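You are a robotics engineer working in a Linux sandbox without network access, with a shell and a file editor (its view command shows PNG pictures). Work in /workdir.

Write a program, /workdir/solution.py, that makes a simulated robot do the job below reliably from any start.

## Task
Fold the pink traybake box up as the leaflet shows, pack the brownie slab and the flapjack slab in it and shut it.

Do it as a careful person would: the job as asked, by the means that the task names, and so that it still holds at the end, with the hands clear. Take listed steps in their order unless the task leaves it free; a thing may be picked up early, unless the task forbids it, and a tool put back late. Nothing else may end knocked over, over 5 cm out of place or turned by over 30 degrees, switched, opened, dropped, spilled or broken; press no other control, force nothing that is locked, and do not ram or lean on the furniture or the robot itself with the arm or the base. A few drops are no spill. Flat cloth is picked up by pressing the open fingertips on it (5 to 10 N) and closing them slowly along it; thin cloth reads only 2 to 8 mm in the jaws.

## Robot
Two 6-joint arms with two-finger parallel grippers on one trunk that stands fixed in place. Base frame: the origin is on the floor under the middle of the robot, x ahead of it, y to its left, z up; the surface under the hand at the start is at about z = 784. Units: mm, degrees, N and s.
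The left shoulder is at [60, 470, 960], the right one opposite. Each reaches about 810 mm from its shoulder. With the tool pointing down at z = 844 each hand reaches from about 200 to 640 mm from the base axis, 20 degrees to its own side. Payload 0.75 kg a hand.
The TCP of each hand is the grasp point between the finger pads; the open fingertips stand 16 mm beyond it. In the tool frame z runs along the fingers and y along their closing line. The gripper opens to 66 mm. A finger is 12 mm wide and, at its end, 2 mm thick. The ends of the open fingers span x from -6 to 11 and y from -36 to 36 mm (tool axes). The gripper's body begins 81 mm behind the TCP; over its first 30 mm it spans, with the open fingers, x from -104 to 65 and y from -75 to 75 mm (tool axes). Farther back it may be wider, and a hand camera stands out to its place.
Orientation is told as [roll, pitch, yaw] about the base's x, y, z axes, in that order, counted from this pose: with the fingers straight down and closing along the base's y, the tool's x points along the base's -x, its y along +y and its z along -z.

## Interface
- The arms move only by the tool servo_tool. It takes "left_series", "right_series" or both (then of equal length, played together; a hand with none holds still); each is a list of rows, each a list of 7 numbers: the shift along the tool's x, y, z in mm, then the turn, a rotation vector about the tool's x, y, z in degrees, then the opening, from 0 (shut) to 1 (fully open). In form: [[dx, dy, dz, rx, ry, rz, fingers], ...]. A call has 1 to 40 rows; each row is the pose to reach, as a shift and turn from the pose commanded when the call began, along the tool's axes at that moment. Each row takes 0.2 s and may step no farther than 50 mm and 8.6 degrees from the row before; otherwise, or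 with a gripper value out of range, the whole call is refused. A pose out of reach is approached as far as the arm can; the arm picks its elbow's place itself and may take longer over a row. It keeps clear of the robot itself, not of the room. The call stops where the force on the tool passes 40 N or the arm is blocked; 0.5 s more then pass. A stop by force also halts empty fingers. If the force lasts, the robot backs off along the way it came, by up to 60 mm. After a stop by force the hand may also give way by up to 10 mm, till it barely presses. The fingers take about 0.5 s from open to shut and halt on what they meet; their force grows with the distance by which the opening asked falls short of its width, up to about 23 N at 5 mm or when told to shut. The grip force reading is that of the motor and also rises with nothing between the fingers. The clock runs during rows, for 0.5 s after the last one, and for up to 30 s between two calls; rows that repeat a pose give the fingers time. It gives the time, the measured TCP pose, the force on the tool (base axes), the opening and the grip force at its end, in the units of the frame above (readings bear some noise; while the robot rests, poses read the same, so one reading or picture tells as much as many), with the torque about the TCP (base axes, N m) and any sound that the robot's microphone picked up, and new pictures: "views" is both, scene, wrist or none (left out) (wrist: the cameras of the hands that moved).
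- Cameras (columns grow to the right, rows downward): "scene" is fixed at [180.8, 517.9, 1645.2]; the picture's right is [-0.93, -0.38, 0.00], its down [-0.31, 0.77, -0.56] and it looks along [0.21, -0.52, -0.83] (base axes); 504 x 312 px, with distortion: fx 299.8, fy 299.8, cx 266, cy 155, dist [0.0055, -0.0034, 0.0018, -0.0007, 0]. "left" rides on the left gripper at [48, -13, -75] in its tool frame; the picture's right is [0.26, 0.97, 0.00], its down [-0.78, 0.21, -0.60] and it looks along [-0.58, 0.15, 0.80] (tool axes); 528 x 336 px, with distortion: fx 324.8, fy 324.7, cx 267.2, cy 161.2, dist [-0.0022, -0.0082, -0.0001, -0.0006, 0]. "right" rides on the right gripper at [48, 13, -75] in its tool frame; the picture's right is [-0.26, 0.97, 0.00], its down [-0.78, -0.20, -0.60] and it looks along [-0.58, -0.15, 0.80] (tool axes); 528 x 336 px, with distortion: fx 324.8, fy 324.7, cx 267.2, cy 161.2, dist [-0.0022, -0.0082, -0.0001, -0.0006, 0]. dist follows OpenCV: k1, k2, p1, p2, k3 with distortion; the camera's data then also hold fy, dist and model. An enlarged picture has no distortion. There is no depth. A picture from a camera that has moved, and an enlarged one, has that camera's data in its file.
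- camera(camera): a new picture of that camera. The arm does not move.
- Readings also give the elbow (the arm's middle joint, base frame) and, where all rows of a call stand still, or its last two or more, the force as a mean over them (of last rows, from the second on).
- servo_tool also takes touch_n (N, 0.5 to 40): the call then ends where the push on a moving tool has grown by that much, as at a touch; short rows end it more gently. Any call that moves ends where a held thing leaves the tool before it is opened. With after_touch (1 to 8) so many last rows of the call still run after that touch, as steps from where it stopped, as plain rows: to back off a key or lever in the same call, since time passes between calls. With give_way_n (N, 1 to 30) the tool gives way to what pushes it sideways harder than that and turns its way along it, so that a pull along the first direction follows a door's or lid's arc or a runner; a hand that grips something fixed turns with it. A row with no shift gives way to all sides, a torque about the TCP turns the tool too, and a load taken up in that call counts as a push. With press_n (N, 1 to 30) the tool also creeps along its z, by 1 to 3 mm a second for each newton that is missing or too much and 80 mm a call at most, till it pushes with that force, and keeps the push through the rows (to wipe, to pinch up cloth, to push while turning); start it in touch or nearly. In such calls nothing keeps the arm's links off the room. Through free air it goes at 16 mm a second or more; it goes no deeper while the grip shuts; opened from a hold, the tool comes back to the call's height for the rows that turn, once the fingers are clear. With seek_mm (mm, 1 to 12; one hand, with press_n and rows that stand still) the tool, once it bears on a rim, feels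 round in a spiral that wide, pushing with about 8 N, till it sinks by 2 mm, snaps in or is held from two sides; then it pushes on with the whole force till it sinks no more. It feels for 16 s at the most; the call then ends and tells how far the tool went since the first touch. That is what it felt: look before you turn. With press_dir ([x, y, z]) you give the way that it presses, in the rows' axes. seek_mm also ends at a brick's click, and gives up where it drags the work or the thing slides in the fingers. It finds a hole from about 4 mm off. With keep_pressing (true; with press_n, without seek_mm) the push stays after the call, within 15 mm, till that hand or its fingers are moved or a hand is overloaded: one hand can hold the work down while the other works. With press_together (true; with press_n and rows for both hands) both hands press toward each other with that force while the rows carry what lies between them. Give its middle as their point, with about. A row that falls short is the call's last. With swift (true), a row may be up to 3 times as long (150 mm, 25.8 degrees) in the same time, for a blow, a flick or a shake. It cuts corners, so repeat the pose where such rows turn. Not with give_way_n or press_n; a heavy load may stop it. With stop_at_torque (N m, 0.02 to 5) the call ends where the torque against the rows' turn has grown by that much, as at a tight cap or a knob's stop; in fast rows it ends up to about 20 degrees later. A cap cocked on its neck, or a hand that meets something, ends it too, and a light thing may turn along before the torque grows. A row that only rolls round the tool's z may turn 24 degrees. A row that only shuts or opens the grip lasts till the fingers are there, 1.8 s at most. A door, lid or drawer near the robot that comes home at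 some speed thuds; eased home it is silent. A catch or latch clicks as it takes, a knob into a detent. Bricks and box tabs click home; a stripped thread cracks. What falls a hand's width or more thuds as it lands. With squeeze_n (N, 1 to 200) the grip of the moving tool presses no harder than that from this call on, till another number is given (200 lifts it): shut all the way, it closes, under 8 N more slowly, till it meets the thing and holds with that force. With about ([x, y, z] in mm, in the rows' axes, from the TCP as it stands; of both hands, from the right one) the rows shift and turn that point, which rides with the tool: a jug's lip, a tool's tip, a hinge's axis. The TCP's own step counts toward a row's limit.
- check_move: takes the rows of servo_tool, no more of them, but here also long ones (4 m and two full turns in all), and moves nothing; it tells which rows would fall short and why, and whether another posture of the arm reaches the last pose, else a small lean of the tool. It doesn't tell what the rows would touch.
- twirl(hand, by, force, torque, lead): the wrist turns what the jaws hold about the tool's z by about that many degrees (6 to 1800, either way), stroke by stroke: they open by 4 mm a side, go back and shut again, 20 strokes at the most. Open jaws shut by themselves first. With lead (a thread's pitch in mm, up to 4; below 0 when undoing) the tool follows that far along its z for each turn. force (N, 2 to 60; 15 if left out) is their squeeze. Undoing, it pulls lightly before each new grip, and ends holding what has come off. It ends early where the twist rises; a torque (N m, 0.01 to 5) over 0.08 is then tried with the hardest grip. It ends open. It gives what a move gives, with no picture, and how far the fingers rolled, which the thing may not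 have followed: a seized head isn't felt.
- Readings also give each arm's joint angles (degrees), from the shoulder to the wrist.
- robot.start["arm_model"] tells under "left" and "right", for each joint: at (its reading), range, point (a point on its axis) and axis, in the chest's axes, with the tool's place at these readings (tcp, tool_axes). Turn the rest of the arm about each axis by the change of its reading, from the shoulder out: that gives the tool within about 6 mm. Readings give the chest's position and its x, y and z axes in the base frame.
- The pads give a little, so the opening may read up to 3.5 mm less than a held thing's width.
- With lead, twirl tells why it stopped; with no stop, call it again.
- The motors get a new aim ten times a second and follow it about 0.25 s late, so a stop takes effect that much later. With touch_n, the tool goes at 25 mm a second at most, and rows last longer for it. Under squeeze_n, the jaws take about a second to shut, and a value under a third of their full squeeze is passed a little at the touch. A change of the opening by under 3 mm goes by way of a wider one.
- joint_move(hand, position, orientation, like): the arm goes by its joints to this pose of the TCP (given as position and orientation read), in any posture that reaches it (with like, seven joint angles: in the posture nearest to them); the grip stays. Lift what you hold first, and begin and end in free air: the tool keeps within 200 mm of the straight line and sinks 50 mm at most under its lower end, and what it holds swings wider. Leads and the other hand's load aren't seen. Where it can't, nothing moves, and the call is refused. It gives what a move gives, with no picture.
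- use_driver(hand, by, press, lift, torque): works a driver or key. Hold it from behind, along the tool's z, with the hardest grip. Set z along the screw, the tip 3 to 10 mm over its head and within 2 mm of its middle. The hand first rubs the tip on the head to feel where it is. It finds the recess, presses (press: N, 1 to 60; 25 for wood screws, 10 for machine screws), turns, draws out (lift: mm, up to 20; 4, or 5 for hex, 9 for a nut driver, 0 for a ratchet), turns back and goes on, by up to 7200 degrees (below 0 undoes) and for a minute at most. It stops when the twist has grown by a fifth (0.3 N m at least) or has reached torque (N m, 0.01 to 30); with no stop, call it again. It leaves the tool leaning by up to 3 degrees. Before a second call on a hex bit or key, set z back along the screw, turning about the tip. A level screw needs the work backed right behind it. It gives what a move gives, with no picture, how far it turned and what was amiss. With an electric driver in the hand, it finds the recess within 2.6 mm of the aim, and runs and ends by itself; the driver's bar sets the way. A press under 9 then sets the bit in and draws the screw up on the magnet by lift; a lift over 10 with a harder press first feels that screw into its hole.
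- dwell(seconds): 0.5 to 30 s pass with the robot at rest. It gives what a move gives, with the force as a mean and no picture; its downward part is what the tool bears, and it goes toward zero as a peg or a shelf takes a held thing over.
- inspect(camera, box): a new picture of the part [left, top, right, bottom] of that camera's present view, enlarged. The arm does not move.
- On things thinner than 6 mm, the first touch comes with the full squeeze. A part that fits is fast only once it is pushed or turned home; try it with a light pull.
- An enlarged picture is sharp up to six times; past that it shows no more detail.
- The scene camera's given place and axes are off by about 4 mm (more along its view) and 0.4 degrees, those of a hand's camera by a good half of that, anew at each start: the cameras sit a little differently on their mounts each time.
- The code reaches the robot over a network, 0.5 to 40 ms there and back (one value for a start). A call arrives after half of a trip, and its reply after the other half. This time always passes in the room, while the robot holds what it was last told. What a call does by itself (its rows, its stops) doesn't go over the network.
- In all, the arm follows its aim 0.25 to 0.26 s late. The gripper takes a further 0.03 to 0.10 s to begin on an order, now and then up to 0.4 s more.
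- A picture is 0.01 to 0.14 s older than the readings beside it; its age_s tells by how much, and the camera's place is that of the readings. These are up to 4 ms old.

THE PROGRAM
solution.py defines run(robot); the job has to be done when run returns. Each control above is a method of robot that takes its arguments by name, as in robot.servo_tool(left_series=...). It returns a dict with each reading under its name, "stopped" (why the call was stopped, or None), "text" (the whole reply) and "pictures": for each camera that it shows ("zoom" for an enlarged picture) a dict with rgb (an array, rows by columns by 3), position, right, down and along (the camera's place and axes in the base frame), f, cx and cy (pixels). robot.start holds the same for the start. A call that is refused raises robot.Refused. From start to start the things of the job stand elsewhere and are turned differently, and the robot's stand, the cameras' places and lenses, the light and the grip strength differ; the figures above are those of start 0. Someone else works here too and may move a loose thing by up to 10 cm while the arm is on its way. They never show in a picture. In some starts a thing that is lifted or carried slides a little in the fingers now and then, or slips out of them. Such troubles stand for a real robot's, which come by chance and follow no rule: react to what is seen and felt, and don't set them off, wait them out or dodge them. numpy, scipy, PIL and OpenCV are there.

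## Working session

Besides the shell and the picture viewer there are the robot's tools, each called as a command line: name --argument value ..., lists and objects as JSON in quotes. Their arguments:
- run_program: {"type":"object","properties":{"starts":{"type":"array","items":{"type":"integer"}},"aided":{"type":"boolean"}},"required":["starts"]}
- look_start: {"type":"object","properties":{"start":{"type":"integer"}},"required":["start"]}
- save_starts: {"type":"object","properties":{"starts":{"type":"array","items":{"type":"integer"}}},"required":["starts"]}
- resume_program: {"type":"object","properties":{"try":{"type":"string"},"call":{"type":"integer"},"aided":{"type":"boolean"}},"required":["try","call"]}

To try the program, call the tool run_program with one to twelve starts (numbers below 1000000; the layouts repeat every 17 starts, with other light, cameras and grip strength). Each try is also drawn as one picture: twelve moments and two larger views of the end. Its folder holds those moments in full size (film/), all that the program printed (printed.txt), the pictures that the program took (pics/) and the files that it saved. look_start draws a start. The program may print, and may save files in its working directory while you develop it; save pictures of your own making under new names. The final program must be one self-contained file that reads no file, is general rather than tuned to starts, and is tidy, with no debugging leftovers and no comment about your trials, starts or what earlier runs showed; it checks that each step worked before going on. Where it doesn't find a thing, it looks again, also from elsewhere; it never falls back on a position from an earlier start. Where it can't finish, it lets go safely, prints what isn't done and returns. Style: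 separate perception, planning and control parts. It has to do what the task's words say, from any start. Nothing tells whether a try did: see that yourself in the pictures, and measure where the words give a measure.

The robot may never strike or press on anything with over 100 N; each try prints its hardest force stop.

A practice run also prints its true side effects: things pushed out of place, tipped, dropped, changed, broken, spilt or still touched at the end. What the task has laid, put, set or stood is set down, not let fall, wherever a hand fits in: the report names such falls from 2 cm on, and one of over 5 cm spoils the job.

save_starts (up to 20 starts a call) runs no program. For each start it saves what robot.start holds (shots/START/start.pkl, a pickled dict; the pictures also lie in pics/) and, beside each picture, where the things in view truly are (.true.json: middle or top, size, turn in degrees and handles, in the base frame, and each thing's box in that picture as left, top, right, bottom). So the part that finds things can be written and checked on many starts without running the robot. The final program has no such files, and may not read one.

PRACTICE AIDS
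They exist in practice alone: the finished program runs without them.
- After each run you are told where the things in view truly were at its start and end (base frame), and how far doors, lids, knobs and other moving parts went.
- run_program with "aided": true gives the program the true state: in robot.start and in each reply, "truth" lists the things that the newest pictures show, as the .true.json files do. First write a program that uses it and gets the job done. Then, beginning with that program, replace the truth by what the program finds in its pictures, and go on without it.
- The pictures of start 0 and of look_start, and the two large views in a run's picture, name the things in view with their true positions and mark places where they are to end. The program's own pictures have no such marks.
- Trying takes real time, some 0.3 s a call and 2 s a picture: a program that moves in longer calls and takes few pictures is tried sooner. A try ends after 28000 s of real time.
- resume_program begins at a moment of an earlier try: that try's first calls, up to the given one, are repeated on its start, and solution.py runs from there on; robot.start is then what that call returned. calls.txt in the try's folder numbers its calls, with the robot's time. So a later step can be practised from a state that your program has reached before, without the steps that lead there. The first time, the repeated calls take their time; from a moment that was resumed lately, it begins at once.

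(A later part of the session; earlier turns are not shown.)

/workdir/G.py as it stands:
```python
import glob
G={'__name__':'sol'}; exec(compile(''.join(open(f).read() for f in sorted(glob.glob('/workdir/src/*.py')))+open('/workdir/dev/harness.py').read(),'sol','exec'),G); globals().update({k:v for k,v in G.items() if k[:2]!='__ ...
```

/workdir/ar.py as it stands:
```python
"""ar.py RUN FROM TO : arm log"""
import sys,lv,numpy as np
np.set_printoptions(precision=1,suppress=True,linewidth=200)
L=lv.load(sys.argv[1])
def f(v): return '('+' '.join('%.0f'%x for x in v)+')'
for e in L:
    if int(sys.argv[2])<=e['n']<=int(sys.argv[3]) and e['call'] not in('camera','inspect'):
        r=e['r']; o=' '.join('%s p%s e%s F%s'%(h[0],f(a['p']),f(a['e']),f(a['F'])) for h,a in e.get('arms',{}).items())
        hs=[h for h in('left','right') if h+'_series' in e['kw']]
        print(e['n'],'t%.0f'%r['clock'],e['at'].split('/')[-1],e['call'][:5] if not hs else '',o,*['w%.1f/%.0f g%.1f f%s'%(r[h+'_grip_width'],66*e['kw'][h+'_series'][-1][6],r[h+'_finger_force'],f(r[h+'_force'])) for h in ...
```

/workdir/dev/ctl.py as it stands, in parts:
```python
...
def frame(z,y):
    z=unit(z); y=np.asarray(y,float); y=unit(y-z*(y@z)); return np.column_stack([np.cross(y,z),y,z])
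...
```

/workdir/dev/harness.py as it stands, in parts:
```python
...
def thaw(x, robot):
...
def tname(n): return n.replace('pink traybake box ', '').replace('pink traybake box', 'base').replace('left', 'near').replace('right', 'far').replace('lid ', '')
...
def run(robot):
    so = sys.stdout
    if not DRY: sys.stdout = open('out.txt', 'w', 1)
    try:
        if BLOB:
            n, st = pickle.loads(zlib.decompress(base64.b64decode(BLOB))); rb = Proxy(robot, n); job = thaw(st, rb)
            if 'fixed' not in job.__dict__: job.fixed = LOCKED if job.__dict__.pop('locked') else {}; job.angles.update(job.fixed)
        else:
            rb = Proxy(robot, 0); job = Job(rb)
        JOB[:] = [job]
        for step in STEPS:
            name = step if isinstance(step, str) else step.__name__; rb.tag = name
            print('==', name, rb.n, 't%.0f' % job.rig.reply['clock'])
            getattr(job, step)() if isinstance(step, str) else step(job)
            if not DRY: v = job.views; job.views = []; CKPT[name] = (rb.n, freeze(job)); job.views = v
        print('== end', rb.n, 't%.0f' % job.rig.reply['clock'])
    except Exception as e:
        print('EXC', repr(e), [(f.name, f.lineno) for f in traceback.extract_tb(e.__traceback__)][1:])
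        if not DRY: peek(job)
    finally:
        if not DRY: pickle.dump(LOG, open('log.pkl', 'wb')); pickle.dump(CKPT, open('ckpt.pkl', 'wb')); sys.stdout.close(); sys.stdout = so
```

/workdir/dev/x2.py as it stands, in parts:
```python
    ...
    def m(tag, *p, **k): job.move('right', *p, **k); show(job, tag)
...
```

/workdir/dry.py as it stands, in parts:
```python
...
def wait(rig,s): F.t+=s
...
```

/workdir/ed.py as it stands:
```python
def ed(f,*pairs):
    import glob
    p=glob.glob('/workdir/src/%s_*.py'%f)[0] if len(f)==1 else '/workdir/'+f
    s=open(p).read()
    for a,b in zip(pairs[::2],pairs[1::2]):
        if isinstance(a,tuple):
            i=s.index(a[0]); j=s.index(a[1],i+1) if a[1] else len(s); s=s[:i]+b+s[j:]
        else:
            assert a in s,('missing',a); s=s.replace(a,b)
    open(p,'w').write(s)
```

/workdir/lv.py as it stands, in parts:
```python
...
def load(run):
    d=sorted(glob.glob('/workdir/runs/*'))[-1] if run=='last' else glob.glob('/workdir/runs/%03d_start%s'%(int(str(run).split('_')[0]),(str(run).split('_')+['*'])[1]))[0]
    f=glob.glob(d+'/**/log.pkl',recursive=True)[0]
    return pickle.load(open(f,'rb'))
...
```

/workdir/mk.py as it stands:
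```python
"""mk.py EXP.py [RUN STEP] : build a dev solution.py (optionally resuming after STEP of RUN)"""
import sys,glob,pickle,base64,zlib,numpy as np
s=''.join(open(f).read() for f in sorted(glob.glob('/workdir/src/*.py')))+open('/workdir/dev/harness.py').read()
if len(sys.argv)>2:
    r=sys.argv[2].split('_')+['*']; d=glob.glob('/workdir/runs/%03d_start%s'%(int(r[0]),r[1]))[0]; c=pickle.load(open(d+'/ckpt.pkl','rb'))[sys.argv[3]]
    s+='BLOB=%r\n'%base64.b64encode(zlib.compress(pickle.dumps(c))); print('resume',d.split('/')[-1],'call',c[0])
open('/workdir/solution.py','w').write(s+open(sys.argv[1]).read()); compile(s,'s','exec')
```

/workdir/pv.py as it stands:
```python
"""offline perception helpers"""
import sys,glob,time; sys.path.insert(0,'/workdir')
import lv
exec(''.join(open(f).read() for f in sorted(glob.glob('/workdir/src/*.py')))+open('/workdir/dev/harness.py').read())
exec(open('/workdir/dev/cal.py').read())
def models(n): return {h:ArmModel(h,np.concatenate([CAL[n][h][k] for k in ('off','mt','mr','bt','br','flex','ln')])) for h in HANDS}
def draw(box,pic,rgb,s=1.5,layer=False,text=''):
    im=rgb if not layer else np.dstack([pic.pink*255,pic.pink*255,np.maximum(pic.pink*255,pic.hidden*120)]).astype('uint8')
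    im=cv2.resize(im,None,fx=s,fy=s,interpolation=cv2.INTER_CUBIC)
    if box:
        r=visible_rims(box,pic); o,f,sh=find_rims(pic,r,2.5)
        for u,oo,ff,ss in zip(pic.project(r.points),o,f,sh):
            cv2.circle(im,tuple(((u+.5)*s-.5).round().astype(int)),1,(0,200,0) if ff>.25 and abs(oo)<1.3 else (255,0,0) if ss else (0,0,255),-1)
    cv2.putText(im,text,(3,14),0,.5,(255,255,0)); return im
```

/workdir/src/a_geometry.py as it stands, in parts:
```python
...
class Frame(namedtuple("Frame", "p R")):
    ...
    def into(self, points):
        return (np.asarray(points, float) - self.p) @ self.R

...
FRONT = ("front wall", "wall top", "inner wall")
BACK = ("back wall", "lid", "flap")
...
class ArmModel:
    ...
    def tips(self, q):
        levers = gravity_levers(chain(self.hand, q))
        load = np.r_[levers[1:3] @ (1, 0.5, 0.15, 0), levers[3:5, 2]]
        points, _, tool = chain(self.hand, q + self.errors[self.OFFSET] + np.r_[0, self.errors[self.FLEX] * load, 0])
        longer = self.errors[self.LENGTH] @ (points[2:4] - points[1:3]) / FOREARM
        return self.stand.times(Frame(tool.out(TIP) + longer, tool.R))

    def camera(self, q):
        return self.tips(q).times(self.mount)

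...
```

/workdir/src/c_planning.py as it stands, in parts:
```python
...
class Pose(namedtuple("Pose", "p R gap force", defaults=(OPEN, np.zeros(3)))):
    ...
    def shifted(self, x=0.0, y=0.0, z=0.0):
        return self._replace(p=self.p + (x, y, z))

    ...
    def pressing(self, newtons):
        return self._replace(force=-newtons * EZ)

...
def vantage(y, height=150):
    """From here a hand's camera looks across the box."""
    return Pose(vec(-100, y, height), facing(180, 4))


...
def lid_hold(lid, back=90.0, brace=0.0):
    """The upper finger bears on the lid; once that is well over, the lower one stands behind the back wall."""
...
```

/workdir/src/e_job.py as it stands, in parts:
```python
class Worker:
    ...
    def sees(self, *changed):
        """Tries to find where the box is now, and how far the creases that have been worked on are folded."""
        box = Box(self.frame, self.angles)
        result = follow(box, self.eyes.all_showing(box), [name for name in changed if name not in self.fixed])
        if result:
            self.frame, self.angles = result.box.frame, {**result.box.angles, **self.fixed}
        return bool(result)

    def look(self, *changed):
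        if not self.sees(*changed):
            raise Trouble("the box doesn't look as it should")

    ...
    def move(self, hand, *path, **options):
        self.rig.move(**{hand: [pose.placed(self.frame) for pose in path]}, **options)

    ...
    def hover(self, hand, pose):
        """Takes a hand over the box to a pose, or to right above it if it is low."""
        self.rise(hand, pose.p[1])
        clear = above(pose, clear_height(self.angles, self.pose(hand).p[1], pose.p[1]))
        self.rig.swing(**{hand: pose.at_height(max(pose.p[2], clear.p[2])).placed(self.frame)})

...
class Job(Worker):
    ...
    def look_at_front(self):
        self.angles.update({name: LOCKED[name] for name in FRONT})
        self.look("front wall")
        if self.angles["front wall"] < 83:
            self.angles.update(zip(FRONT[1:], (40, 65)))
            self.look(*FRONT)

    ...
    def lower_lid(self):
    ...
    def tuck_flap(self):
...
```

resume_program --try "049_start43" --call 319 --aided true

```text
start 43: the program ran to its end; ended at 653 s after 26 calls; force stops 0; side effects: bake box back is still touched; picture: runs/058_start43/film.png
truly, at the start (base frame, mm): pink traybake box middle [421.0, 159.0, 785.0], turned -17.0 degrees; brownie slab middle [415.0, -131.0, 793.0], turned 153.0 degrees; pink traybake box inside top [421.0, 161.0, 787.0], turned -17.0 degrees; flapjack slab middle [616.0, -102.0, 793.0], turned -138.0 degrees; pink traybake box left side middle [315.0, 192.0, 785.0], turned to -0.0 degrees (shut 90.0, open 0.0); pink traybake box left back ear middle [345.0, 290.0, 785.0], turned to 0.0 degrees (shut 90.0, open 0.0); pink traybake box back wall middle [452.0, 261.0, 785.0], turned to -0.0 degrees (shut 90.0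, open 0.0); pink traybake box left front ear middle [285.0, 93.0, 785.0], turned to -0.0 degrees (shut 90.0, open 0.0); pink traybake box left lid wing middle [387.0, 390.0, 785.0], turned to 0.0 degrees (shut 90.0, open 0.0); pink traybake box front wall middle [390.0, 58.0, 785.0], turned to -0.0 degrees (shut 90.0, open 0.0); pink traybake box lid middle [481.0, 358.0, 785.0], turned to 0.0 degrees (shut 90.0, open 0.0); pink traybake box right side middle [527.0, 127.0, 785.0], turned to -0.0 degrees (shut 90.0, open 0.0); pink traybake box wall top middle [380.0, 26.0, 785.0], turned to -0.0 degrees (shut 90.0, open 0.0); pink traybake box right back ear middle [557.0, 225.0, 785.0], turned to 0.0 degrees (shut 90.0, open 0.0); pink traybake box inner wall middle [371.0, -5.0, 785.0], turned to -0.0 degrees (shut 90.0, open 0.0); pink traybake box right lid wing middle [577.0, 332.0, 785.0], turned to 0.0 degrees (shut 90.0, open 0.0)
truly, at the end (base frame, mm): pink traybake box middle [398.0, 72.0, 785.0], turned -3.0 degrees; brownie slab middle [415.0, -131.0, 793.0], turned 153.0 degrees; pink traybake box inside top [398.0, 74.0, 787.0], turned -3.0 degrees; flapjack slab middle [616.0, -102.0, 793.0], turned -138.0 degrees; pink traybake box back wall middle [403.0, 179.0, 785.0], turned to 0.0 degrees (shut 90.0, open 0.0); pink traybake box right back ear middle [455.0, 145.0, 816.0], turned to 86.5 degrees (shut 90.0, open 0.0); pink traybake box left back ear middle [348.0, 151.0, 816.0], turned to 84.8 degrees (shut 90.0, open 0.0); pink traybake box inner wall middle [393.0, -14.0, 852.0], turned to 59.5 degrees (shut 90.0, open 0.0); pink traybake box wall top middle [392.0, -40.0, 835.0], turned to 40.9 degrees (shut 90.0, open 0.0); pink traybake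 box lid middle [409.0, 279.0, 785.0], turned to 0.0 degrees (shut 90.0, open 0.0); pink traybake box left front ear middle [341.0, 0.0, 816.0], turned to 85.5 degrees (shut 90.0, open 0.0); pink traybake box front wall middle [393.0, -22.0, 808.0], turned to 51.8 degrees (shut 90.0, open 0.0); pink traybake box right side middle [481.0, 68.0, 815.0], turned to 87.3 degrees (shut 90.0, open 0.0); pink traybake box left side middle [315.0, 77.0, 815.0], turned to 87.6 degrees (shut 90.0, open 0.0); pink traybake box right lid wing middle [508.0, 278.0, 785.0], turned to 0.1 degrees (shut 90.0, open 0.0); pink traybake box left lid wing middle [309.0, 288.0, 785.0], turned to 0.5 degrees (shut 90.0, open 0.0)
truly, parts that move: pink traybake box left side turns from 90 (shut) to 0 (open) degrees: -0 at the start, -0 to 88.4 on the way, 87.6 at the end; pink traybake box left back ear turns from 90 (shut) to 0 (open) degrees: 0 at the start, 0 to 85.4 on the way, 84.8 at the end; pink traybake box back wall turns from 90 (shut) to 0 (open) degrees: -0 at the start, -0 to 1 on the way, 0 at the end; pink traybake box left front ear turns from 90 (shut) to 0 (open) degrees: -0 at the start, -0 to 89.6 on the way, 85.5 at the end; pink traybake box left lid wing turns from 90 (shut) to 0 (open) degrees: 0 at the start, 0 to 0.5 on the way, 0.5 at the end; pink traybake box front wall turns from 90 (shut) to 0 (open) degrees: -0 at the start, -0 to 89.4 on the way, 51.8 at the end; pink traybake box lid turns from 90 (shut) to 0 (open) degrees: 0 at the start, -0.1 to 0 on the way, 0 at the end; pink traybake box right side turns from 90 (shut) to 0 (open) degrees: -0 at the start, -0 to 88.3 on the way, 87.3 at the end
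```

```bash
cd /workdir && cat runs/058_start43/out.txt; python3 ar.py 58_43 343 400
```

```text
== roll 319 t608
  324 drag (395 74 -2.6) FR=46
  STOP 333  ['stopped in row 27 (right hand): the held thing left the tool; the commanded pose is now the measured one']
  335 rolled [88.0, 69.5, 76.6] tab [-37.8  15.6] tips [-64.4  33.8] w32.1 g1 clicks 0
== exp 335 t637
  STOP 336  ['stopped in row 4 (right hand): the held thing left the tool; the commanded pose is now the measured one']
  338 14 [89.3, 71.7, 100.4] tab [-61.9   4.8] tips [-69.8  15.5] w16.7 g2 clicks 0
  341 open [87.9, 58.9, 92.2] tab [-42.7  14. ] tips [-75.2  13.8] w66.0 g0 clicks 0
  344 LOST
EXC Trouble("the box doesn't look as it should") [('exp', 2147), ('look_at_front', 1760), ('look', 1419)]
  345 peek (395 73 -2.6) 
```

```bash
cd /workdir && python3 - <<'E'
from ed import ed
ed('e',('    def look_at_front(self):','    # ---- packing'),'''    def look_at_front(self):
        self.angles.update(dict.fromkeys(FRONT, 90.0))
        if not self.sees("front wall") or self.angles["front wall"] < 83:
            self.angles.update(zip(FRONT, SPRUNG_OPEN))
            self.hover("right", vantage(-90))
            self.look(*FRONT)

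''','self.angles.update(zip(FRONT, (55, 40, 65)))','self.angles.update(zip(FRONT, SPRUNG_OPEN))')
ed('a','Box = namedtuple','SPRUNG_OPEN = (52, 40, 60)  # where the creases of the rolled front come to rest if its tabs haven\'t caught\nBox = namedtuple')
E
python3 mk.py dev/x2.py 49_43 raise_front
```

```text
resume 049_start43 call 319
```

resume_program --try "049_start43" --call 319 --aided true

```text
start 43: the program ran to its end; ended at 714 s after 62 calls; force stops 0; side effects: bake box back is still touched; picture: runs/059_start43/film.png
truly, at the start (base frame, mm): pink traybake box middle [421.0, 159.0, 785.0], turned -17.0 degrees; brownie slab middle [415.0, -131.0, 793.0], turned 153.0 degrees; pink traybake box inside top [421.0, 161.0, 787.0], turned -17.0 degrees; flapjack slab middle [616.0, -102.0, 793.0], turned -138.0 degrees; pink traybake box left side middle [315.0, 192.0, 785.0], turned to -0.0 degrees (shut 90.0, open 0.0); pink traybake box left back ear middle [345.0, 290.0, 785.0], turned to 0.0 degrees (shut 90.0, open 0.0); pink traybake box back wall middle [452.0, 261.0, 785.0], turned to -0.0 degrees (shut 90.0, open 0.0); pink traybake box left front ear middle [285.0, 93.0, 785.0], turned to -0.0 degrees (shut 90.0, open 0.0); pink traybake box left lid wing middle [387.0, 390.0, 785.0], turned to 0.0 degrees (shut 90.0, open 0.0); pink traybake box front wall middle [390.0, 58.0, 785.0], turned to -0.0 degrees (shut 90.0, open 0.0); pink traybake box lid middle [481.0, 358.0, 785.0], turned to 0.0 degrees (shut 90.0, open 0.0); pink traybake box right side middle [527.0, 127.0, 785.0], turned to -0.0 degrees (shut 90.0, open 0.0); pink traybake box wall top middle [380.0, 26.0, 785.0], turned to -0.0 degrees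 (shut 90.0, open 0.0); pink traybake box right back ear middle [557.0, 225.0, 785.0], turned to 0.0 degrees (shut 90.0, open 0.0); pink traybake box inner wall middle [371.0, -5.0, 785.0], turned to -0.0 degrees (shut 90.0, open 0.0); pink traybake box right lid wing middle [577.0, 332.0, 785.0], turned to 0.0 degrees (shut 90.0, open 0.0)
truly, at the end (base frame, mm): pink traybake box middle [401.0, 76.0, 785.0], turned -2.0 degrees; brownie slab middle [415.0, -131.0, 793.0], turned 153.0 degrees; pink traybake box inside top [401.0, 77.0, 787.0], turned -2.0 degrees; flapjack slab middle [616.0, -102.0, 793.0], turned -138.0 degrees; pink traybake box back wall middle [404.0, 182.0, 785.0], turned to 0.0 degrees (shut 90.0, open 0.0); pink traybake box right back ear middle [455.0, 149.0, 815.0], turned to 86.5 degrees (shut 90.0, open 0.0); pink traybake box left back ear middle [351.0, 153.0, 815.0], turned to 84.7 degrees (shut 90.0, open 0.0); pink traybake box lid middle [407.0, 283.0, 785.0], turned to 0.2 degrees (shut 90.0, open 0.0); pink traybake box right side middle [483.0, 73.0, 815.0], turned to 89.5 degrees (shut 90.0, open 0.0); pink traybake box left side middle [319.0, 78.0, 815.0], turned to 89.5 degrees (shut 90.0, open 0.0); pink traybake box right lid wing middle [506.0, 284.0, 785.0], turned to 0.1 degrees (shut 90.0, open 0.0); pink traybake box left front ear middle [346.0, 4.0, 815.0], turned to 89.6 degrees (shut 90.0, open 0.0); pink traybake box left lid wing middle [308.0, 289.0, 785.0], turned to 0.6 degrees (shut 90.0, open 0.0); pink traybake box wall top middle [399.0, 2.0, 844.0], turned to 92.3 degrees (shut 90.0, open 0.0); pink traybake box front wall middle [399.0, -1.0, 815.0], turned to 89.5 degrees (shut 90.0, open 0.0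); pink traybake box inner wall middle [399.0, 6.0, 815.0], turned to 87.0 degrees (shut 90.0, open 0.0)
truly, parts that move: pink traybake box left side turns from 90 (shut) to 0 (open) degrees: -0 at the start, -0 to 89.5 on the way, 89.5 at the end; pink traybake box left back ear turns from 90 (shut) to 0 (open) degrees: 0 at the start, 0 to 85.4 on the way, 84.7 at the end; pink traybake box back wall turns from 90 (shut) to 0 (open) degrees: -0 at the start, -0 to 0.5 on the way, 0 at the end; pink traybake box left front ear turns from 90 (shut) to 0 (open) degrees: -0 at the start, -0 to 91.8 on the way, 89.6 at the end; pink traybake box left lid wing turns from 90 (shut) to 0 (open) degrees: 0 at the start, 0 to 0.6 on the way, 0.6 at the end; pink traybake box front wall turns from 90 (shut) to 0 (open) degrees: -0 at the start, -0 to 90.4 on the way, 89.5 at the end; pink traybake box lid turns from 90 (shut) to 0 (open) degrees: 0 at the start, -0.1 to 0.2 on the way, 0.2 at the end; pink traybake box right side turns from 90 (shut) to 0 (open) degrees: -0 at the start, -0 to 89.5 on the way, 89.5 at the end
```

```bash
cd /workdir && cat runs/059_start43/out.txt; python3 ar.py 59_43 346 400
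```

```text
== roll 319 t608
  324 drag (396 74 -2.6) FR=46
  334 rolled [88.0, 72.8, 75.3] tab [-39.4  14.1] tips [-64.  31.] w31.2 g1 clicks 0
== exp 334 t637
  STOP 335  ['stopped in row 4 (right hand): the held thing left the tool; the commanded pose is now the measured one']
  337 14 [89.1, 70.2, 98.3] tab [-58.4   5.7] tips [-69.   25.4] w17.4 g3 clicks 0
  340 open [87.8, 60.6, 90.0] tab [-42.2  14.2] tips [-73.9  13.5] w66.0 g0 clicks 0
  343 LOST
  347 look_at_ ERR[2.3 5.4 0.1] IW=58 poor128/231
  348  [51.7, 39.3, 57.9] tab [-62.8  84.9] tips [-93.2 148.1] w66.0 g0 clicks 0
== lock_front 348 t655
  STOP 354 lock_front/lock_tabs/roll_front ['stopped in row 3 (right hand): the held thing left the tool; the commanded pose is now the measured one']
  STOP 356 lock_front/lock_tabs/roll_front ['stopped in row 3 (right hand): the held thing left the tool; the commanded pose is now the measured one']
  367 look_at_ FR=90 WT=74(+16~4) IW=105(-15~4) NFE=90(-9~2) poor166/269
  SOUND 371 click, click
  375 look_at_ FR=90(-10~10) WT=92 IW=87(+3~4) poor167/279
  380 look_at_ ERR[ 0.1  2.5 -0. ] WT=92(-21~10) IW=87(+12~10) poor168/288
== show 380 t712
  381  [89.5, 92.3, 87.0] tab [-68.9   1.7] tips [-90.8 149.1] w66.0 g0 clicks 2
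== end 381 t712
349 t660 hover   w66.0/66 g0.0 f(5 5 -1)  
350 t662 hover  r p(-9 -111 140) e(1 0 0) F(0 0 0) w66.0/66 g0.2 f(2 2 -2)  
351 t663 roll_front  r p(-10 -89 54) e(0 -2 -0) F(0 0 0) w66.0/66 g0.0 f(-2 -2 -0)  
352 t664 settle  r p(-9 -86 55) e(1 1 0) F(0 0 0) w66.0/66 g0.0 f(0 0 -0)  
353 t668 roll_front   w39.2/41 g2.6 f(-3 -7 4)  
354 t669 roll_front   w34.3/31 g0.8 f(4 8 -0)  stopped in row 3 (right hand): the held thing left the tool;
355 t670 roll_front  r p(-5 -65 34) e(3 -2 6) F(0 0 -2) w0.0/0 g18.4 f(1 -0 14) w34.5/31 g0.6 f(-3 -7 0)  
356 t672 roll_front   w22.9/22 g0.9 f(-2 -3 -1)  stopped in row 3 (right hand): the held thing left the tool;
357 t673 roll_front  r p(-5 -71 30) e(3 -3 5) F(0 0 0) w0.0/0 g18.5 f(-2 3 26) w21.1/22 g2.7 f(2 4 2)  
358 t675 roll_front  r p(-4 -73 25) e(4 -3 5) F(0 0 0) w13.4/15 g3.1 f(-2 -5 3)  
359 t677 roll_front  r p(-4 -74 24) e(4 -1 4) F(0 0 0) w9.0/0 g23.2 f(1 1 2)  
360 t679 roll_front  r p(-4 -75 23) e(4 -2 3) F(0 0 -22) w9.5/0 g22.8 f(0 -0 25)  
361 t681 roll_front  r p(-5 -72 19) e(3 -3 -1) F(0 0 0) w15.4/15 g0.0 f(-2 -3 0)  
362 t683 roll_front  r p(-4 -74 19) e(4 -2 -1) F(0 0 0) w9.0/0 g23.0 f(2 4 0)  
363 t685 roll_front  r p(-4 -75 18) e(4 -3 -2) F(0 0 -22) w9.7/0 g23.2 f(1 -2 19)  
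364 t688 roll_front  r p(-9 -75 17) e(-1 -3 -3) F(0 0 0) w66.0/66 g0.1 f(-1 -2 -1)  
365 t690 rise  r p(-8 -74 108) e(0 -1 -1) F(0 0 0) w66.0/66 g0.1 f(-3 -5 -1)  
368 t692 hover joint   
369 t694 hover   w0.0/0 g16.4 f(6 6 -1)  
370 t697 hover  r p(-0 -62 102) e(-0 -1 0) F(0 0 0) w0.0/0 g16.5 f(-0 1 -1)  
371 t700 press_tabs_home  r p(0 -62 60) e(0 -1 -2) F(0 0 -25) w0.0/0 g15.9 f(0 2 25)  
372 t702 press_tabs_home dwell   
373 t704 press_tabs_home  r p(-2 -106 120) e(-2 -0 -3) F(0 0 0) w66.0/66 g0.1 f(-2 -1 -1)  
376 t708 rise  r p(-1 -105 137) e(-1 1 0) F(0 0 0) w66.0/66 g0.0 f(3 2 -1)  
377 t710 hover   w66.0/66 g0.1 f(-3 -5 -1)  
378 t712 hover  r p(-102 -90 149) e(-2 -0 -1) F(0 0 0) w66.0/66 g0.0 f(1 3 0)  
```

```bash
cd /workdir && cat lk.py; python3 lk.py 59_43 375 -t; cp pics/m.png pics/a.png; python3 lk.py 59_43 367 -t; python3 -c "
import cv2,numpy as np
a=cv2.imread('pics/a.png');b=cv2.imread('pics/m.png');w=max(a.shape[1],b.shape[1])
cv2.imwrite('pics/m.png',np.vstack([np.pad(x,((0,0),(0,w-x.shape[1]),(0,0))) for x in (a,b)]))"
```

```text
"""lk.py RUN N [N...] : redo a logged look offline and draw prior / result / truth"""
from pv import *
def looks(run):
    L=lv.load(run); out={}
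    for i,e in enumerate(L):
        if 'look' in e:
            k=thaw(e['look'],None); n=len(k['frames']); datas=[next(iter(x['r']['pictures'].values())) for x in L[i-n+1:i+1]]
            k['datas']=datas; k['at']=e['at']; out[e['n']]=k
    return out
def pics(k): return [Picture(d,f,(1.5,0.05) if j==0 else (1.2,0.25)) for j,(d,f) in enumerate(zip(k['datas'],k['frames']))]
if __name__=='__main__':
    K=looks(sys.argv[1]); ims=[]
    for n in map(int,[a for a in sys.argv[2:] if a[0]!='-']):
        k=K[n]; P=pics(k); r=follow(k['box'],P,k['changed'])
        print(n,k['at'],k['changed'],r and (r.matched.sum(),r.shown.sum()))
        for c in CREASES:
            t=k['true'].angles[c] if k['true'] else 0
            if abs(t)>2 or abs(k['box'].angles[c])>2 or r and abs(r.box.angles[c])>2: print('   %s prior %.0f got %s true %.0f'%(short(c),k['box'].angles[c],r and round(r.box.angles[c]),t),end=';')
        print()
        for d,p in zip(k['datas'],P):
            ims.append(draw(r.box if r and '-t' not in sys.argv else k['true'] or k['box'],p,d['rgb'],0.85,'-l' in sys.argv,str(n)))
    lv.tile(ims,3 if len(ims)!=4 else 2)
375 lock_tabs/press_tabs_home/look_at_front ['front wall'] (np.int64(167), np.float64(279.0))
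   FR prior 90 got 80 true 90;   WT prior 90 got 90 true 92;   IW prior 90 got 90 true 87;   L prior 2 got 2 true 0;   NS prior 88 got 90 true 90;   NFE prior 81 got 81 true 90;   NBE prior 86 got 86 true 85;   FS prior 89 got 89 true 90;   FFE prior 87 got 87 true 87;   FBE prior 87 got 87 true 86;
367 lock_tabs/roll_front/look_at_front ['front wall'] (np.int64(166), np.float64(269.0))
   FR prior 90 got 90 true 90;   WT prior 90 got 90 true 74;   IW prior 90 got 90 true 105;   L prior 2 got 2 true 0;   NS prior 86 got 88 true 89;   NFE prior 83 got 81 true 90;   NBE prior 86 got 86 true 85;   FS prior 87 got 89 true 89;   FFE prior 87 got 87 true 87;   FBE prior 87 got 87 true 86;
```

View /workdir/pics/m.png

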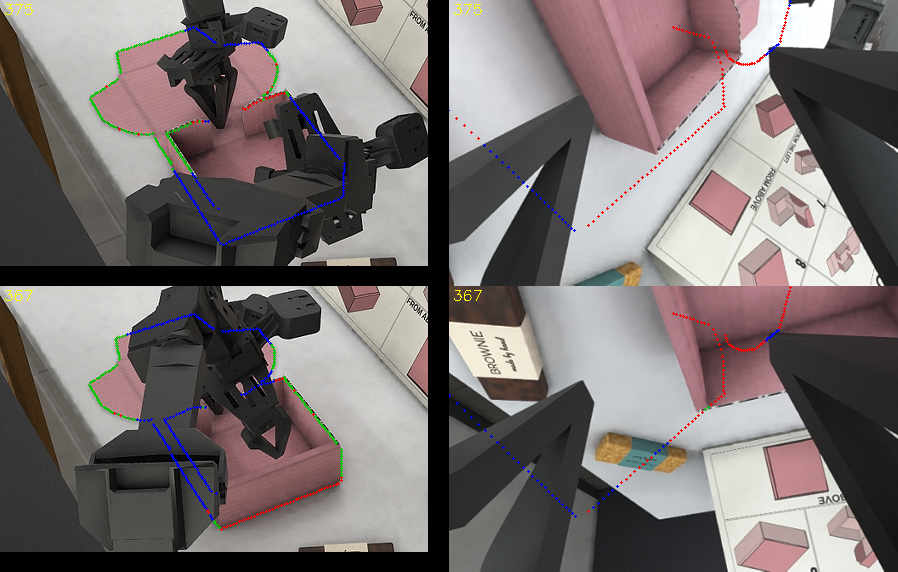

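```bash
cd /workdir && python3 - <<'E'
from lk import *
for run,ns in (('59_43',(323,324,327,328,345,346,347,366,367,374,375,379,380)),('49_43',(318,319,323,326,327,344,345))):
  L=lv.load(run)
  for e in L:
    if e['n'] in ns: print(e['n'],e['call'],e['kw'].get('camera'),{c:np.round(p['position']) for c,p in e['r']['pictures'].items()},[f.p.round() for f in thaw(e['look'],None)['frames']] if 'look' in e else '')
L=lv.load('59_43'); print([e['r']['text'] for e in L if e['n']==375])
E
```

```text
323 inspect scene {'zoom': array([  28., -779., 1680.])} 
324 camera right {'right': array([ 294., -417., 1094.])} [array([  28., -775., 1680.]), array([319.,  15., 969.])]
327 inspect scene {'zoom': array([  28., -779., 1680.])} 
328 camera right {'right': array([ 294., -417., 1094.])} [array([  28., -775., 1680.]), array([319.,  15., 969.])]
345 servo_tool None {} 
346 inspect scene {'zoom': array([  28., -779., 1680.])} 
347 camera right {'right': array([ 261.,   -0., 1028.])} [array([  28., -775., 1680.]), array([319.,  15., 969.])]
366 inspect scene {'zoom': array([  28., -779., 1680.])} 
367 camera right {'right': array([322.,  17., 963.])} [array([  28., -775., 1680.]), array([319.,  15., 969.])]
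374 inspect scene {'zoom': array([  28., -779., 1680.])} 
375 camera right {'right': array([347., -96., 967.])} [array([  28., -775., 1680.]), array([319.,  15., 969.])]
379 inspect scene {'zoom': array([  28., -779., 1680.])} 
380 camera right {'right': array([ 262.,   -0., 1029.])} [array([  28., -775., 1680.]), array([319.,  15., 969.])]
318 inspect scene {'zoom': array([  28., -779., 1680.])} 
319 camera right {'right': array([326.,  10., 971.])} [array([  28., -775., 1680.]), array([319.,  15., 969.])]
323 inspect scene {'zoom': array([  28., -779., 1680.])} [array([  28., -775., 1680.])]
326 inspect scene {'zoom': array([  28., -779., 1680.])} 
327 camera left {'left': array([362., 229., 950.])} [array([  28., -775., 1680.]), array([360., 233., 956.])]
344 inspect scene {'zoom': array([  28., -779., 1680.])} 
345 camera right {'right': array([317.,  13., 946.])} [array([  28., -775., 1680.]), array([312.,  16., 946.])]
['taken']
```

```bash
cd /workdir
python3 - <<'E'
from ed import ed
ed('dev/harness.py',"job = thaw(st, rb)\n","job = thaw(st, rb); job.eyes.rig = job.rig\n")
E
cat > dev/x2.py <<'E'
def show(job, tag=''):
    rb = job.rig.robot; rb.camera(camera='scene')
    T = {tname(k): t for k, t in rb.truth.items()}; arm = job.rig.arms['left']
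    print(' ', rb.n, tag, [T[n]['now'] if n in T else None for n in BACK + ('near wing', 'far wing')], 'tips', job.frame.into(arm.tips.p)[1:], np.round(job.rig.reply['left_force']))
def exp(job):
    self = job
    self.lower_lid(); self.tuck_flap(); show(job)
    self.move("left", *[lid_hold(a) for a in (80, 85, 90)], step=5); show(job, 'at 90')
    for f in (3.6, 5, 6.5, 8, 9.5):
        self.move("left", lid_hold(90).pressing(f), step=5); job.rig.wait(8); show(job, 'f%.1f' % f)
        self.move("left", lid_hold(90).pressing(0), lid_hold(90).pressing(0).shifted(y=6, z=15), step=4); job.rig.wait(8); show(job, '   off')
        self.move("left", lid_hold(90).pressing(0), step=4)
STEPS = [exp]
E
python3 mk.py dev/x2.py 49_43 raise_back
```

```text
resume 049_start43 call 578
```

resume_program --try "049_start43" --call 578 --aided true

```text
start 43: the program ran to its end; ended at 1200 s after 57 calls; force stops 0; side effects: none; picture: runs/060_start43/film.png
truly, at the start (base frame, mm): pink traybake box middle [421.0, 159.0, 785.0], turned -17.0 degrees; brownie slab middle [415.0, -131.0, 793.0], turned 153.0 degrees; pink traybake box inside top [421.0, 161.0, 787.0], turned -17.0 degrees; flapjack slab middle [616.0, -102.0, 793.0], turned -138.0 degrees; pink traybake box left side middle [315.0, 192.0, 785.0], turned to -0.0 degrees (shut 90.0, open 0.0); pink traybake box left back ear middle [345.0, 290.0, 785.0], turned to 0.0 degrees (shut 90.0, open 0.0); pink traybake box back wall middle [452.0, 261.0, 785.0], turned to -0.0 degrees (shut 90.0, open 0.0); pink traybake box left front ear middle [285.0, 93.0, 785.0], turned to -0.0 degrees (shut 90.0, open 0.0); pink traybake box left lid wing middle [387.0, 390.0, 785.0],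 turned to 0.0 degrees (shut 90.0, open 0.0); pink traybake box front wall middle [390.0, 58.0, 785.0], turned to -0.0 degrees (shut 90.0, open 0.0); pink traybake box lid middle [481.0, 358.0, 785.0], turned to 0.0 degrees (shut 90.0, open 0.0); pink traybake box right side middle [527.0, 127.0, 785.0], turned to -0.0 degrees (shut 90.0, open 0.0); pink traybake box wall top middle [380.0, 26.0, 785.0], turned to -0.0 degrees (shut 90.0, open 0.0); pink traybake box right back ear middle [557.0, 225.0, 785.0], turned to 0.0 degrees (shut 90.0, open 0.0); pink traybake box inner wall middle [371.0, -5.0, 785.0], turned to -0.0 degrees (shut 90.0, open 0.0); pink traybake box right lid wing middle [577.0, 332.0, 785.0], turned to 0.0 degrees (shut 90.0, open 0.0)
truly, at the end (base frame, mm): pink traybake box middle [408.0, -31.0, 785.0], turned 0.0 degrees; pink traybake box back wall middle [409.0, 46.0, 815.0], turned to 88.0 degrees (shut 90.0, open 0.0); pink traybake box wall top middle [408.0, -105.0, 845.0], turned to 79.3 degrees (shut 90.0, open 0.0); pink traybake box lid middle [408.0, -24.0, 841.0], turned to 94.4 degrees (shut 90.0, open 0.0); pink traybake box front wall middle [408.0, -108.0, 815.0], turned to 89.6 degrees (shut 90.0, open 0.0); pink traybake box left back ear middle [356.0, 43.0, 815.0], turned to 89.5 degrees (shut 90.0, open 0.0); pink traybake box inner wall middle [408.0, -101.0, 816.0], turned to 99.9 degrees (shut 90.0, open 0.0); pink traybake box lid flap middle [408.0, -96.0, 813.0], turned to 85.4 degrees (shut 90.0, open 0.0); pink traybake box right lid wing middle [483.0, -27.0, 819.0], turned to 95.7 degrees (shut 90.0, open 0.0); pink traybake box right side middle [490.0, -31.0, 815.0], turned to 89.7 degrees (shut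 90.0, open 0.0); pink traybake box left lid wing middle [333.0, -26.0, 818.0], turned to 94.1 degrees (shut 90.0, open 0.0); pink traybake box left side middle [327.0, -31.0, 815.0], turned to 89.7 degrees (shut 90.0, open 0.0); box leaflet middle [747.0, 179.0, 916.0], turned -91.0 degrees
truly, parts that move: pink traybake box left side turns from 90 (shut) to 0 (open) degrees: -0 at the start, -0 to 89.8 on the way, 89.7 at the end; pink traybake box left back ear turns from 90 (shut) to 0 (open) degrees: 0 at the start, 0 to 90 on the way, 89.5 at the end; pink traybake box back wall turns from 90 (shut) to 0 (open) degrees: -0 at the start, -0.1 to 90.4 on the way, 88 at the end; pink traybake box left front ear turns from 90 (shut) to 0 (open) degrees: -0 at the start, -0 to 89.8 on the way, 89.6 at the end; pink traybake box left lid wing turns from 90 (shut) to 0 (open) degrees: 0 at the start, 0 to 158 on the way, 94.1 at the end; pink traybake box front wall turns from 90 (shut) to 0 (open) degrees: -0 at the start, -0 to 90.3 on the way, 89.6 at the end; pink traybake box lid turns from 90 (shut) to 0 (open) degrees: 0 at the start, -2.6 to 94.7 on the way, 94.4 at the end; pink traybake box right side turns from 90 (shut) to 0 (open) degrees: -0 at the start, -0 to 89.8 on the way, 89.7 at the end
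```

```bash
cd /workdir && cat runs/060_start43/out.txt
```

```text
== exp 578 t1050
  592 lower_li BW=90 L=62 FL=61 NBE=90(-5~0) FBE=90(-3~4)
  598  [87.0, 81.7, 94.2, 94.3, 96.1] tips [48.7 59. ] [-1.  2.  3.]
  600 at 90 [88.1, 93.1, 86.8, 94.3, 95.8] tips [47.6 48.7] [-1.  0.  4.]
  603 f3.6 [88.0, 93.8, 86.1, 94.3, 95.8] tips [47.7 48. ] [0. 0. 2.]
  606    off [88.0, 93.8, 86.1, 94.3, 95.8] tips [54.9 62.9] [-1. -0.  0.]
  610 f5.0 [88.0, 93.9, 85.9, 94.3, 95.8] tips [50.1 47.9] [ 2. -2.  4.]
  613    off [88.0, 93.9, 86.0, 94.3, 95.8] tips [53.5 62.1] [ 1. -0. -1.]
  617 f6.5 [88.0, 94.0, 85.9, 94.1, 95.8] tips [48.1 47.7] [-1.  2.  5.]
  620    off [88.0, 93.9, 86.0, 94.1, 95.8] tips [53.4 63.1] [-1.  0. -1.]
  624 f8.0 [88.0, 94.6, 85.2, 94.1, 95.7] tips [49.8 47.1] [-1.  1.  5.]
  627    off [88.0, 94.6, 85.2, 94.1, 95.7] tips [53.7 62.2] [ 0. -1. -2.]
  631 f9.5 [88.0, 94.6, 85.2, 94.1, 95.7] tips [48.9 47.1] [ 1. -1.  6.]
  634    off [88.0, 94.4, 85.4, 94.1, 95.7] tips [53.8 64. ] [-1.  2. -0.]
== end 635 t1200
```

```bash
cd /workdir && python3 - <<'E'
from ed import ed
ed('e','''lid_hold(90).pressing(11), step=5)
        self.rig.wait(12)''','''lid_hold(90).pressing(6), step=5)
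        self.rig.wait(8)''')
import lv
for run in ('49_46','49_47'):
  for e in lv.load(run):
    for t in e['r'].get('truth') or []:
        if 'slab' in t['name'] and t.get('tilt',0)>5 and e['r'].get('pictures'): print(run,e['n'],t); break
E
cat sl.py se.py sv.py
```

```text
49_46 448 {'name': 'flapjack slab', 'centre': [429.0, 11.0, 828.0], 'size': [110.0, 46.0, 18.0], 'yaw': 91.0, 'tilt': 39, 'foot_top_z': [787.0, 870.0]}
49_46 449 {'name': 'flapjack slab', 'centre': [429.0, 11.0, 828.0], 'size': [110.0, 46.0, 18.0], 'yaw': 91.0, 'tilt': 39, 'foot_top_z': [787.0, 870.0]}
49_46 452 {'name': 'flapjack slab', 'centre': [429.0, 11.0, 828.0], 'size': [110.0, 46.0, 18.0], 'yaw': 91.0, 'tilt': 39, 'foot_top_z': [787.0, 870.0]}
49_46 453 {'name': 'flapjack slab', 'centre': [429.0, 11.0, 828.0], 'size': [110.0, 46.0, 18.0], 'yaw': 91.0, 'tilt': 39, 'foot_top_z': [787.0, 870.0]}
49_46 454 {'name': 'flapjack slab', 'centre': [429.0, 11.0, 828.0], 'size': [110.0, 46.0, 18.0], 'yaw': 91.0, 'tilt': 39, 'foot_top_z': [787.0, 870.0]}
49_46 458 {'name': 'flapjack slab', 'centre': [430.0, 42.0, 828.0], 'size': [110.0, 46.0, 18.0], 'yaw': 91.0, 'tilt': 38, 'foot_top_z': [787.0, 869.0]}
49_46 459 {'name': 'flapjack slab', 'centre': [430.0, 42.0, 828.0], 'size': [110.0, 46.0, 18.0], 'yaw': 91.0, 'tilt': 38, 'foot_top_z': [787.0, 869.0]}
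49_46 461 {'name': 'flapjack slab', 'centre': [430.0, 42.0, 828.0], 'size': [110.0, 46.0, 18.0], 'yaw': 91.0, 'tilt': 38, 'foot_top_z': [787.0, 869.0]}
49_46 466 {'name': 'flapjack slab', 'centre': [430.0, 42.0, 828.0], 'size': [110.0, 46.0, 18.0], 'yaw': 91.0, 'tilt': 38, 'foot_top_z': [787.0, 869.0]}
49_46 467 {'name': 'flapjack slab', 'centre': [430.0, 42.0, 828.0], 'size': [110.0, 46.0, 18.0], 'yaw': 91.0, 'tilt': 38, 'foot_top_z': [787.0, 869.0]}
49_46 469 {'name': 'flapjack slab', 'centre': [430.0, 42.0, 828.0], 'size': [110.0, 46.0, 18.0], 'yaw': 91.0, 'tilt': 38, 'foot_top_z': [787.0, 869.0]}
49_46 470 {'name': 'flapjack slab', 'centre': [430.0, 42.0, 828.0], 'size': [110.0, 46.0, 18.0], 'yaw': 91.0, 'tilt': 38, 'foot_top_z': [787.0, 869.0]}
49_46 472 {'name': 'flapjack slab', 'centre': [430.0, 42.0, 828.0], 'size': [110.0, 46.0, 18.0], 'yaw': 91.0, 'tilt': 38, 'foot_top_z': [787.0, 869.0]}
49_46 473 {'name': 'flapjack slab', 'centre': [430.0, 42.0, 828.0], 'size': [110.0, 46.0, 18.0], 'yaw': 91.0, 'tilt': 38, 'foot_top_z': [787.0, 869.0]}
49_46 475 {'name': 'flapjack slab', 'centre': [430.0, 42.0, 828.0], 'size': [110.0, 46.0, 18.0], 'yaw': 91.0, 'tilt': 38, 'foot_top_z': [787.0, 869.0]}
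49_46 478 {'name': 'flapjack slab', 'centre': [430.0, 42.0, 828.0], 'size': [110.0, 46.0, 18.0], 'yaw': 91.0, 'tilt': 38, 'foot_top_z': [787.0, 869.0]}
49_46 480 {'name': 'flapjack slab', 'centre': [430.0, 42.0, 828.0], 'size': [110.0, 46.0, 18.0], 'yaw': 91.0, 'tilt': 38, 'foot_top_z': [787.0, 869.0]}
49_46 483 {'name': 'flapjack slab', 'centre': [430.0, 42.0, 827.0], 'size': [110.0, 46.0, 18.0], 'yaw': 91.0, 'tilt': 38, 'foot_top_z': [787.0, 868.0]}
49_46 487 {'name': 'flapjack slab', 'centre': [429.0, 43.0, 827.0], 'size': [110.0, 46.0, 18.0], 'yaw': 91.0, 'tilt': 37, 'foot_top_z': [787.0, 867.0]}
49_46 488 {'name': 'flapjack slab', 'centre': [429.0, 43.0, 827.0], 'size': [110.0, 46.0, 18.0], 'yaw': 91.0, 'tilt': 37, 'foot_top_z': [787.0, 867.0]}
49_46 491 {'name': 'flapjack slab', 'centre': [423.0, 66.0, 886.0], 'size': [110.0, 46.0, 18.0], 'yaw': 92.0, 'tilt': 38, 'foot_top_z': [845.0, 927.0]}
"""sl.py : collect all slab fits of runs into slabs.pkl (picture data, frame, name, guess, truth)"""
import sys,glob,pickle,lv,numpy as np
out=[]
for d in sorted(sum([glob.glob('runs/%03d_start*'%int(r)) for r in sys.argv[1:]],[])):
    L=pickle.load(open(d+'/log.pkl','rb')); last={}
    for e in L:
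        for t in e['r'].get('truth') or []:
            if 'slab' in t['name']: last[t['name']]=t
        if 'slab' in e: out.append(dict(run=d[5:8]+'_'+d.split('start')[1],n=e['n'],at=e['at'].split('/')[-1],data=next(iter(e['r']['pictures'].values())),s=e['slab'],truth=dict(last),seen=[t['name'] for t in e['r'].get('truth') or []]))
pickle.dump(out,open('slabs.pkl','wb')); print(len(out))
"""se.py: offline slab fits"""
from G import *
S=pickle.load(open('slabs.pkl','rb')); bad=0
GA={}
for e in S:
    r=e['run']
    if r not in GA: GA[r]=thaw(list(pickle.load(open('runs/%s_start%s/ckpt.pkl'%tuple(r.split('_')),'rb')).values())[-1][1],None).gauge
    s=thaw(e['s'],None); t=e['truth'].get(s['name']+' slab')
    if not t or s['name']+' slab' not in e['seen']: continue
    g=GA[r].times(Frame(np.array(t['centre'])-9*EZ,about_z(t['yaw']-90))); p=Picture(e['data'],s['frame'],(1,1))
    px=p.project(g.out(SLAB_CORNERS+18*EZ)); inside=np.all((px>0)&(px<p.size),1).sum()
    f=find_slab(p,s['name']) if e['at'] in('pack_slab','survey') else fit_slab(p,s['name'],s['slab'],0.3 if e['at'] in('carry','set_down') else 0.45)
    err=f and np.r_[(f.p-g.p)[:2],wrap(f.yaw-g.yaw,180)]
    if f is None or np.abs(err).max()>5: print(r,e['n'],e['at'][:6],s['name'][0],'scene' if p.frame.p[2]>1300 else 'hand',inside,'none' if f is None else err,end='; ')
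"""sv.py RUN:N ... : show slab pictures with the colour layers and the true outline"""
from G import *
import lv
S=pickle.load(open('slabs.pkl','rb')); ims=[]
for a in sys.argv[1:]:
    r,n=a.split(':'); r=r.rjust(len(r.split('_')[1])+4,'0')
    e=[e for e in S if e['run']==r and e['n']==int(n)][0]; s=thaw(e['s'],None); p=Picture(e['data'],s['frame'],(1,1))
    b,c=slab_colours(p,s['name']); t=e['truth'].get(s['name']+' slab'); m=(255*np.dstack([c,b,0*c])).astype('uint8'); rgb=e['data']['rgb']
    g=Frame(np.array(t['centre'])-9*EZ,about_z(t['yaw']-90)) if t else s['slab']
    cv2.polylines(m,[p.project(g.out(SLAB_CORNERS+18*EZ)).astype('int32')],True,(255,255,255),1)
    if p.frame.p[2]>1300:
        x,y=np.clip(p.project(g.p)-(110,70),0,p.size-(220,140)).astype(int); rgb,m=rgb[y:y+140,x:x+220],m[y:y+140,x:x+220]
    ims+=[cv2.resize(x,(264,168),interpolation=cv2.INTER_AREA) for x in (rgb,m)]
lv.tile(ims,4)
```

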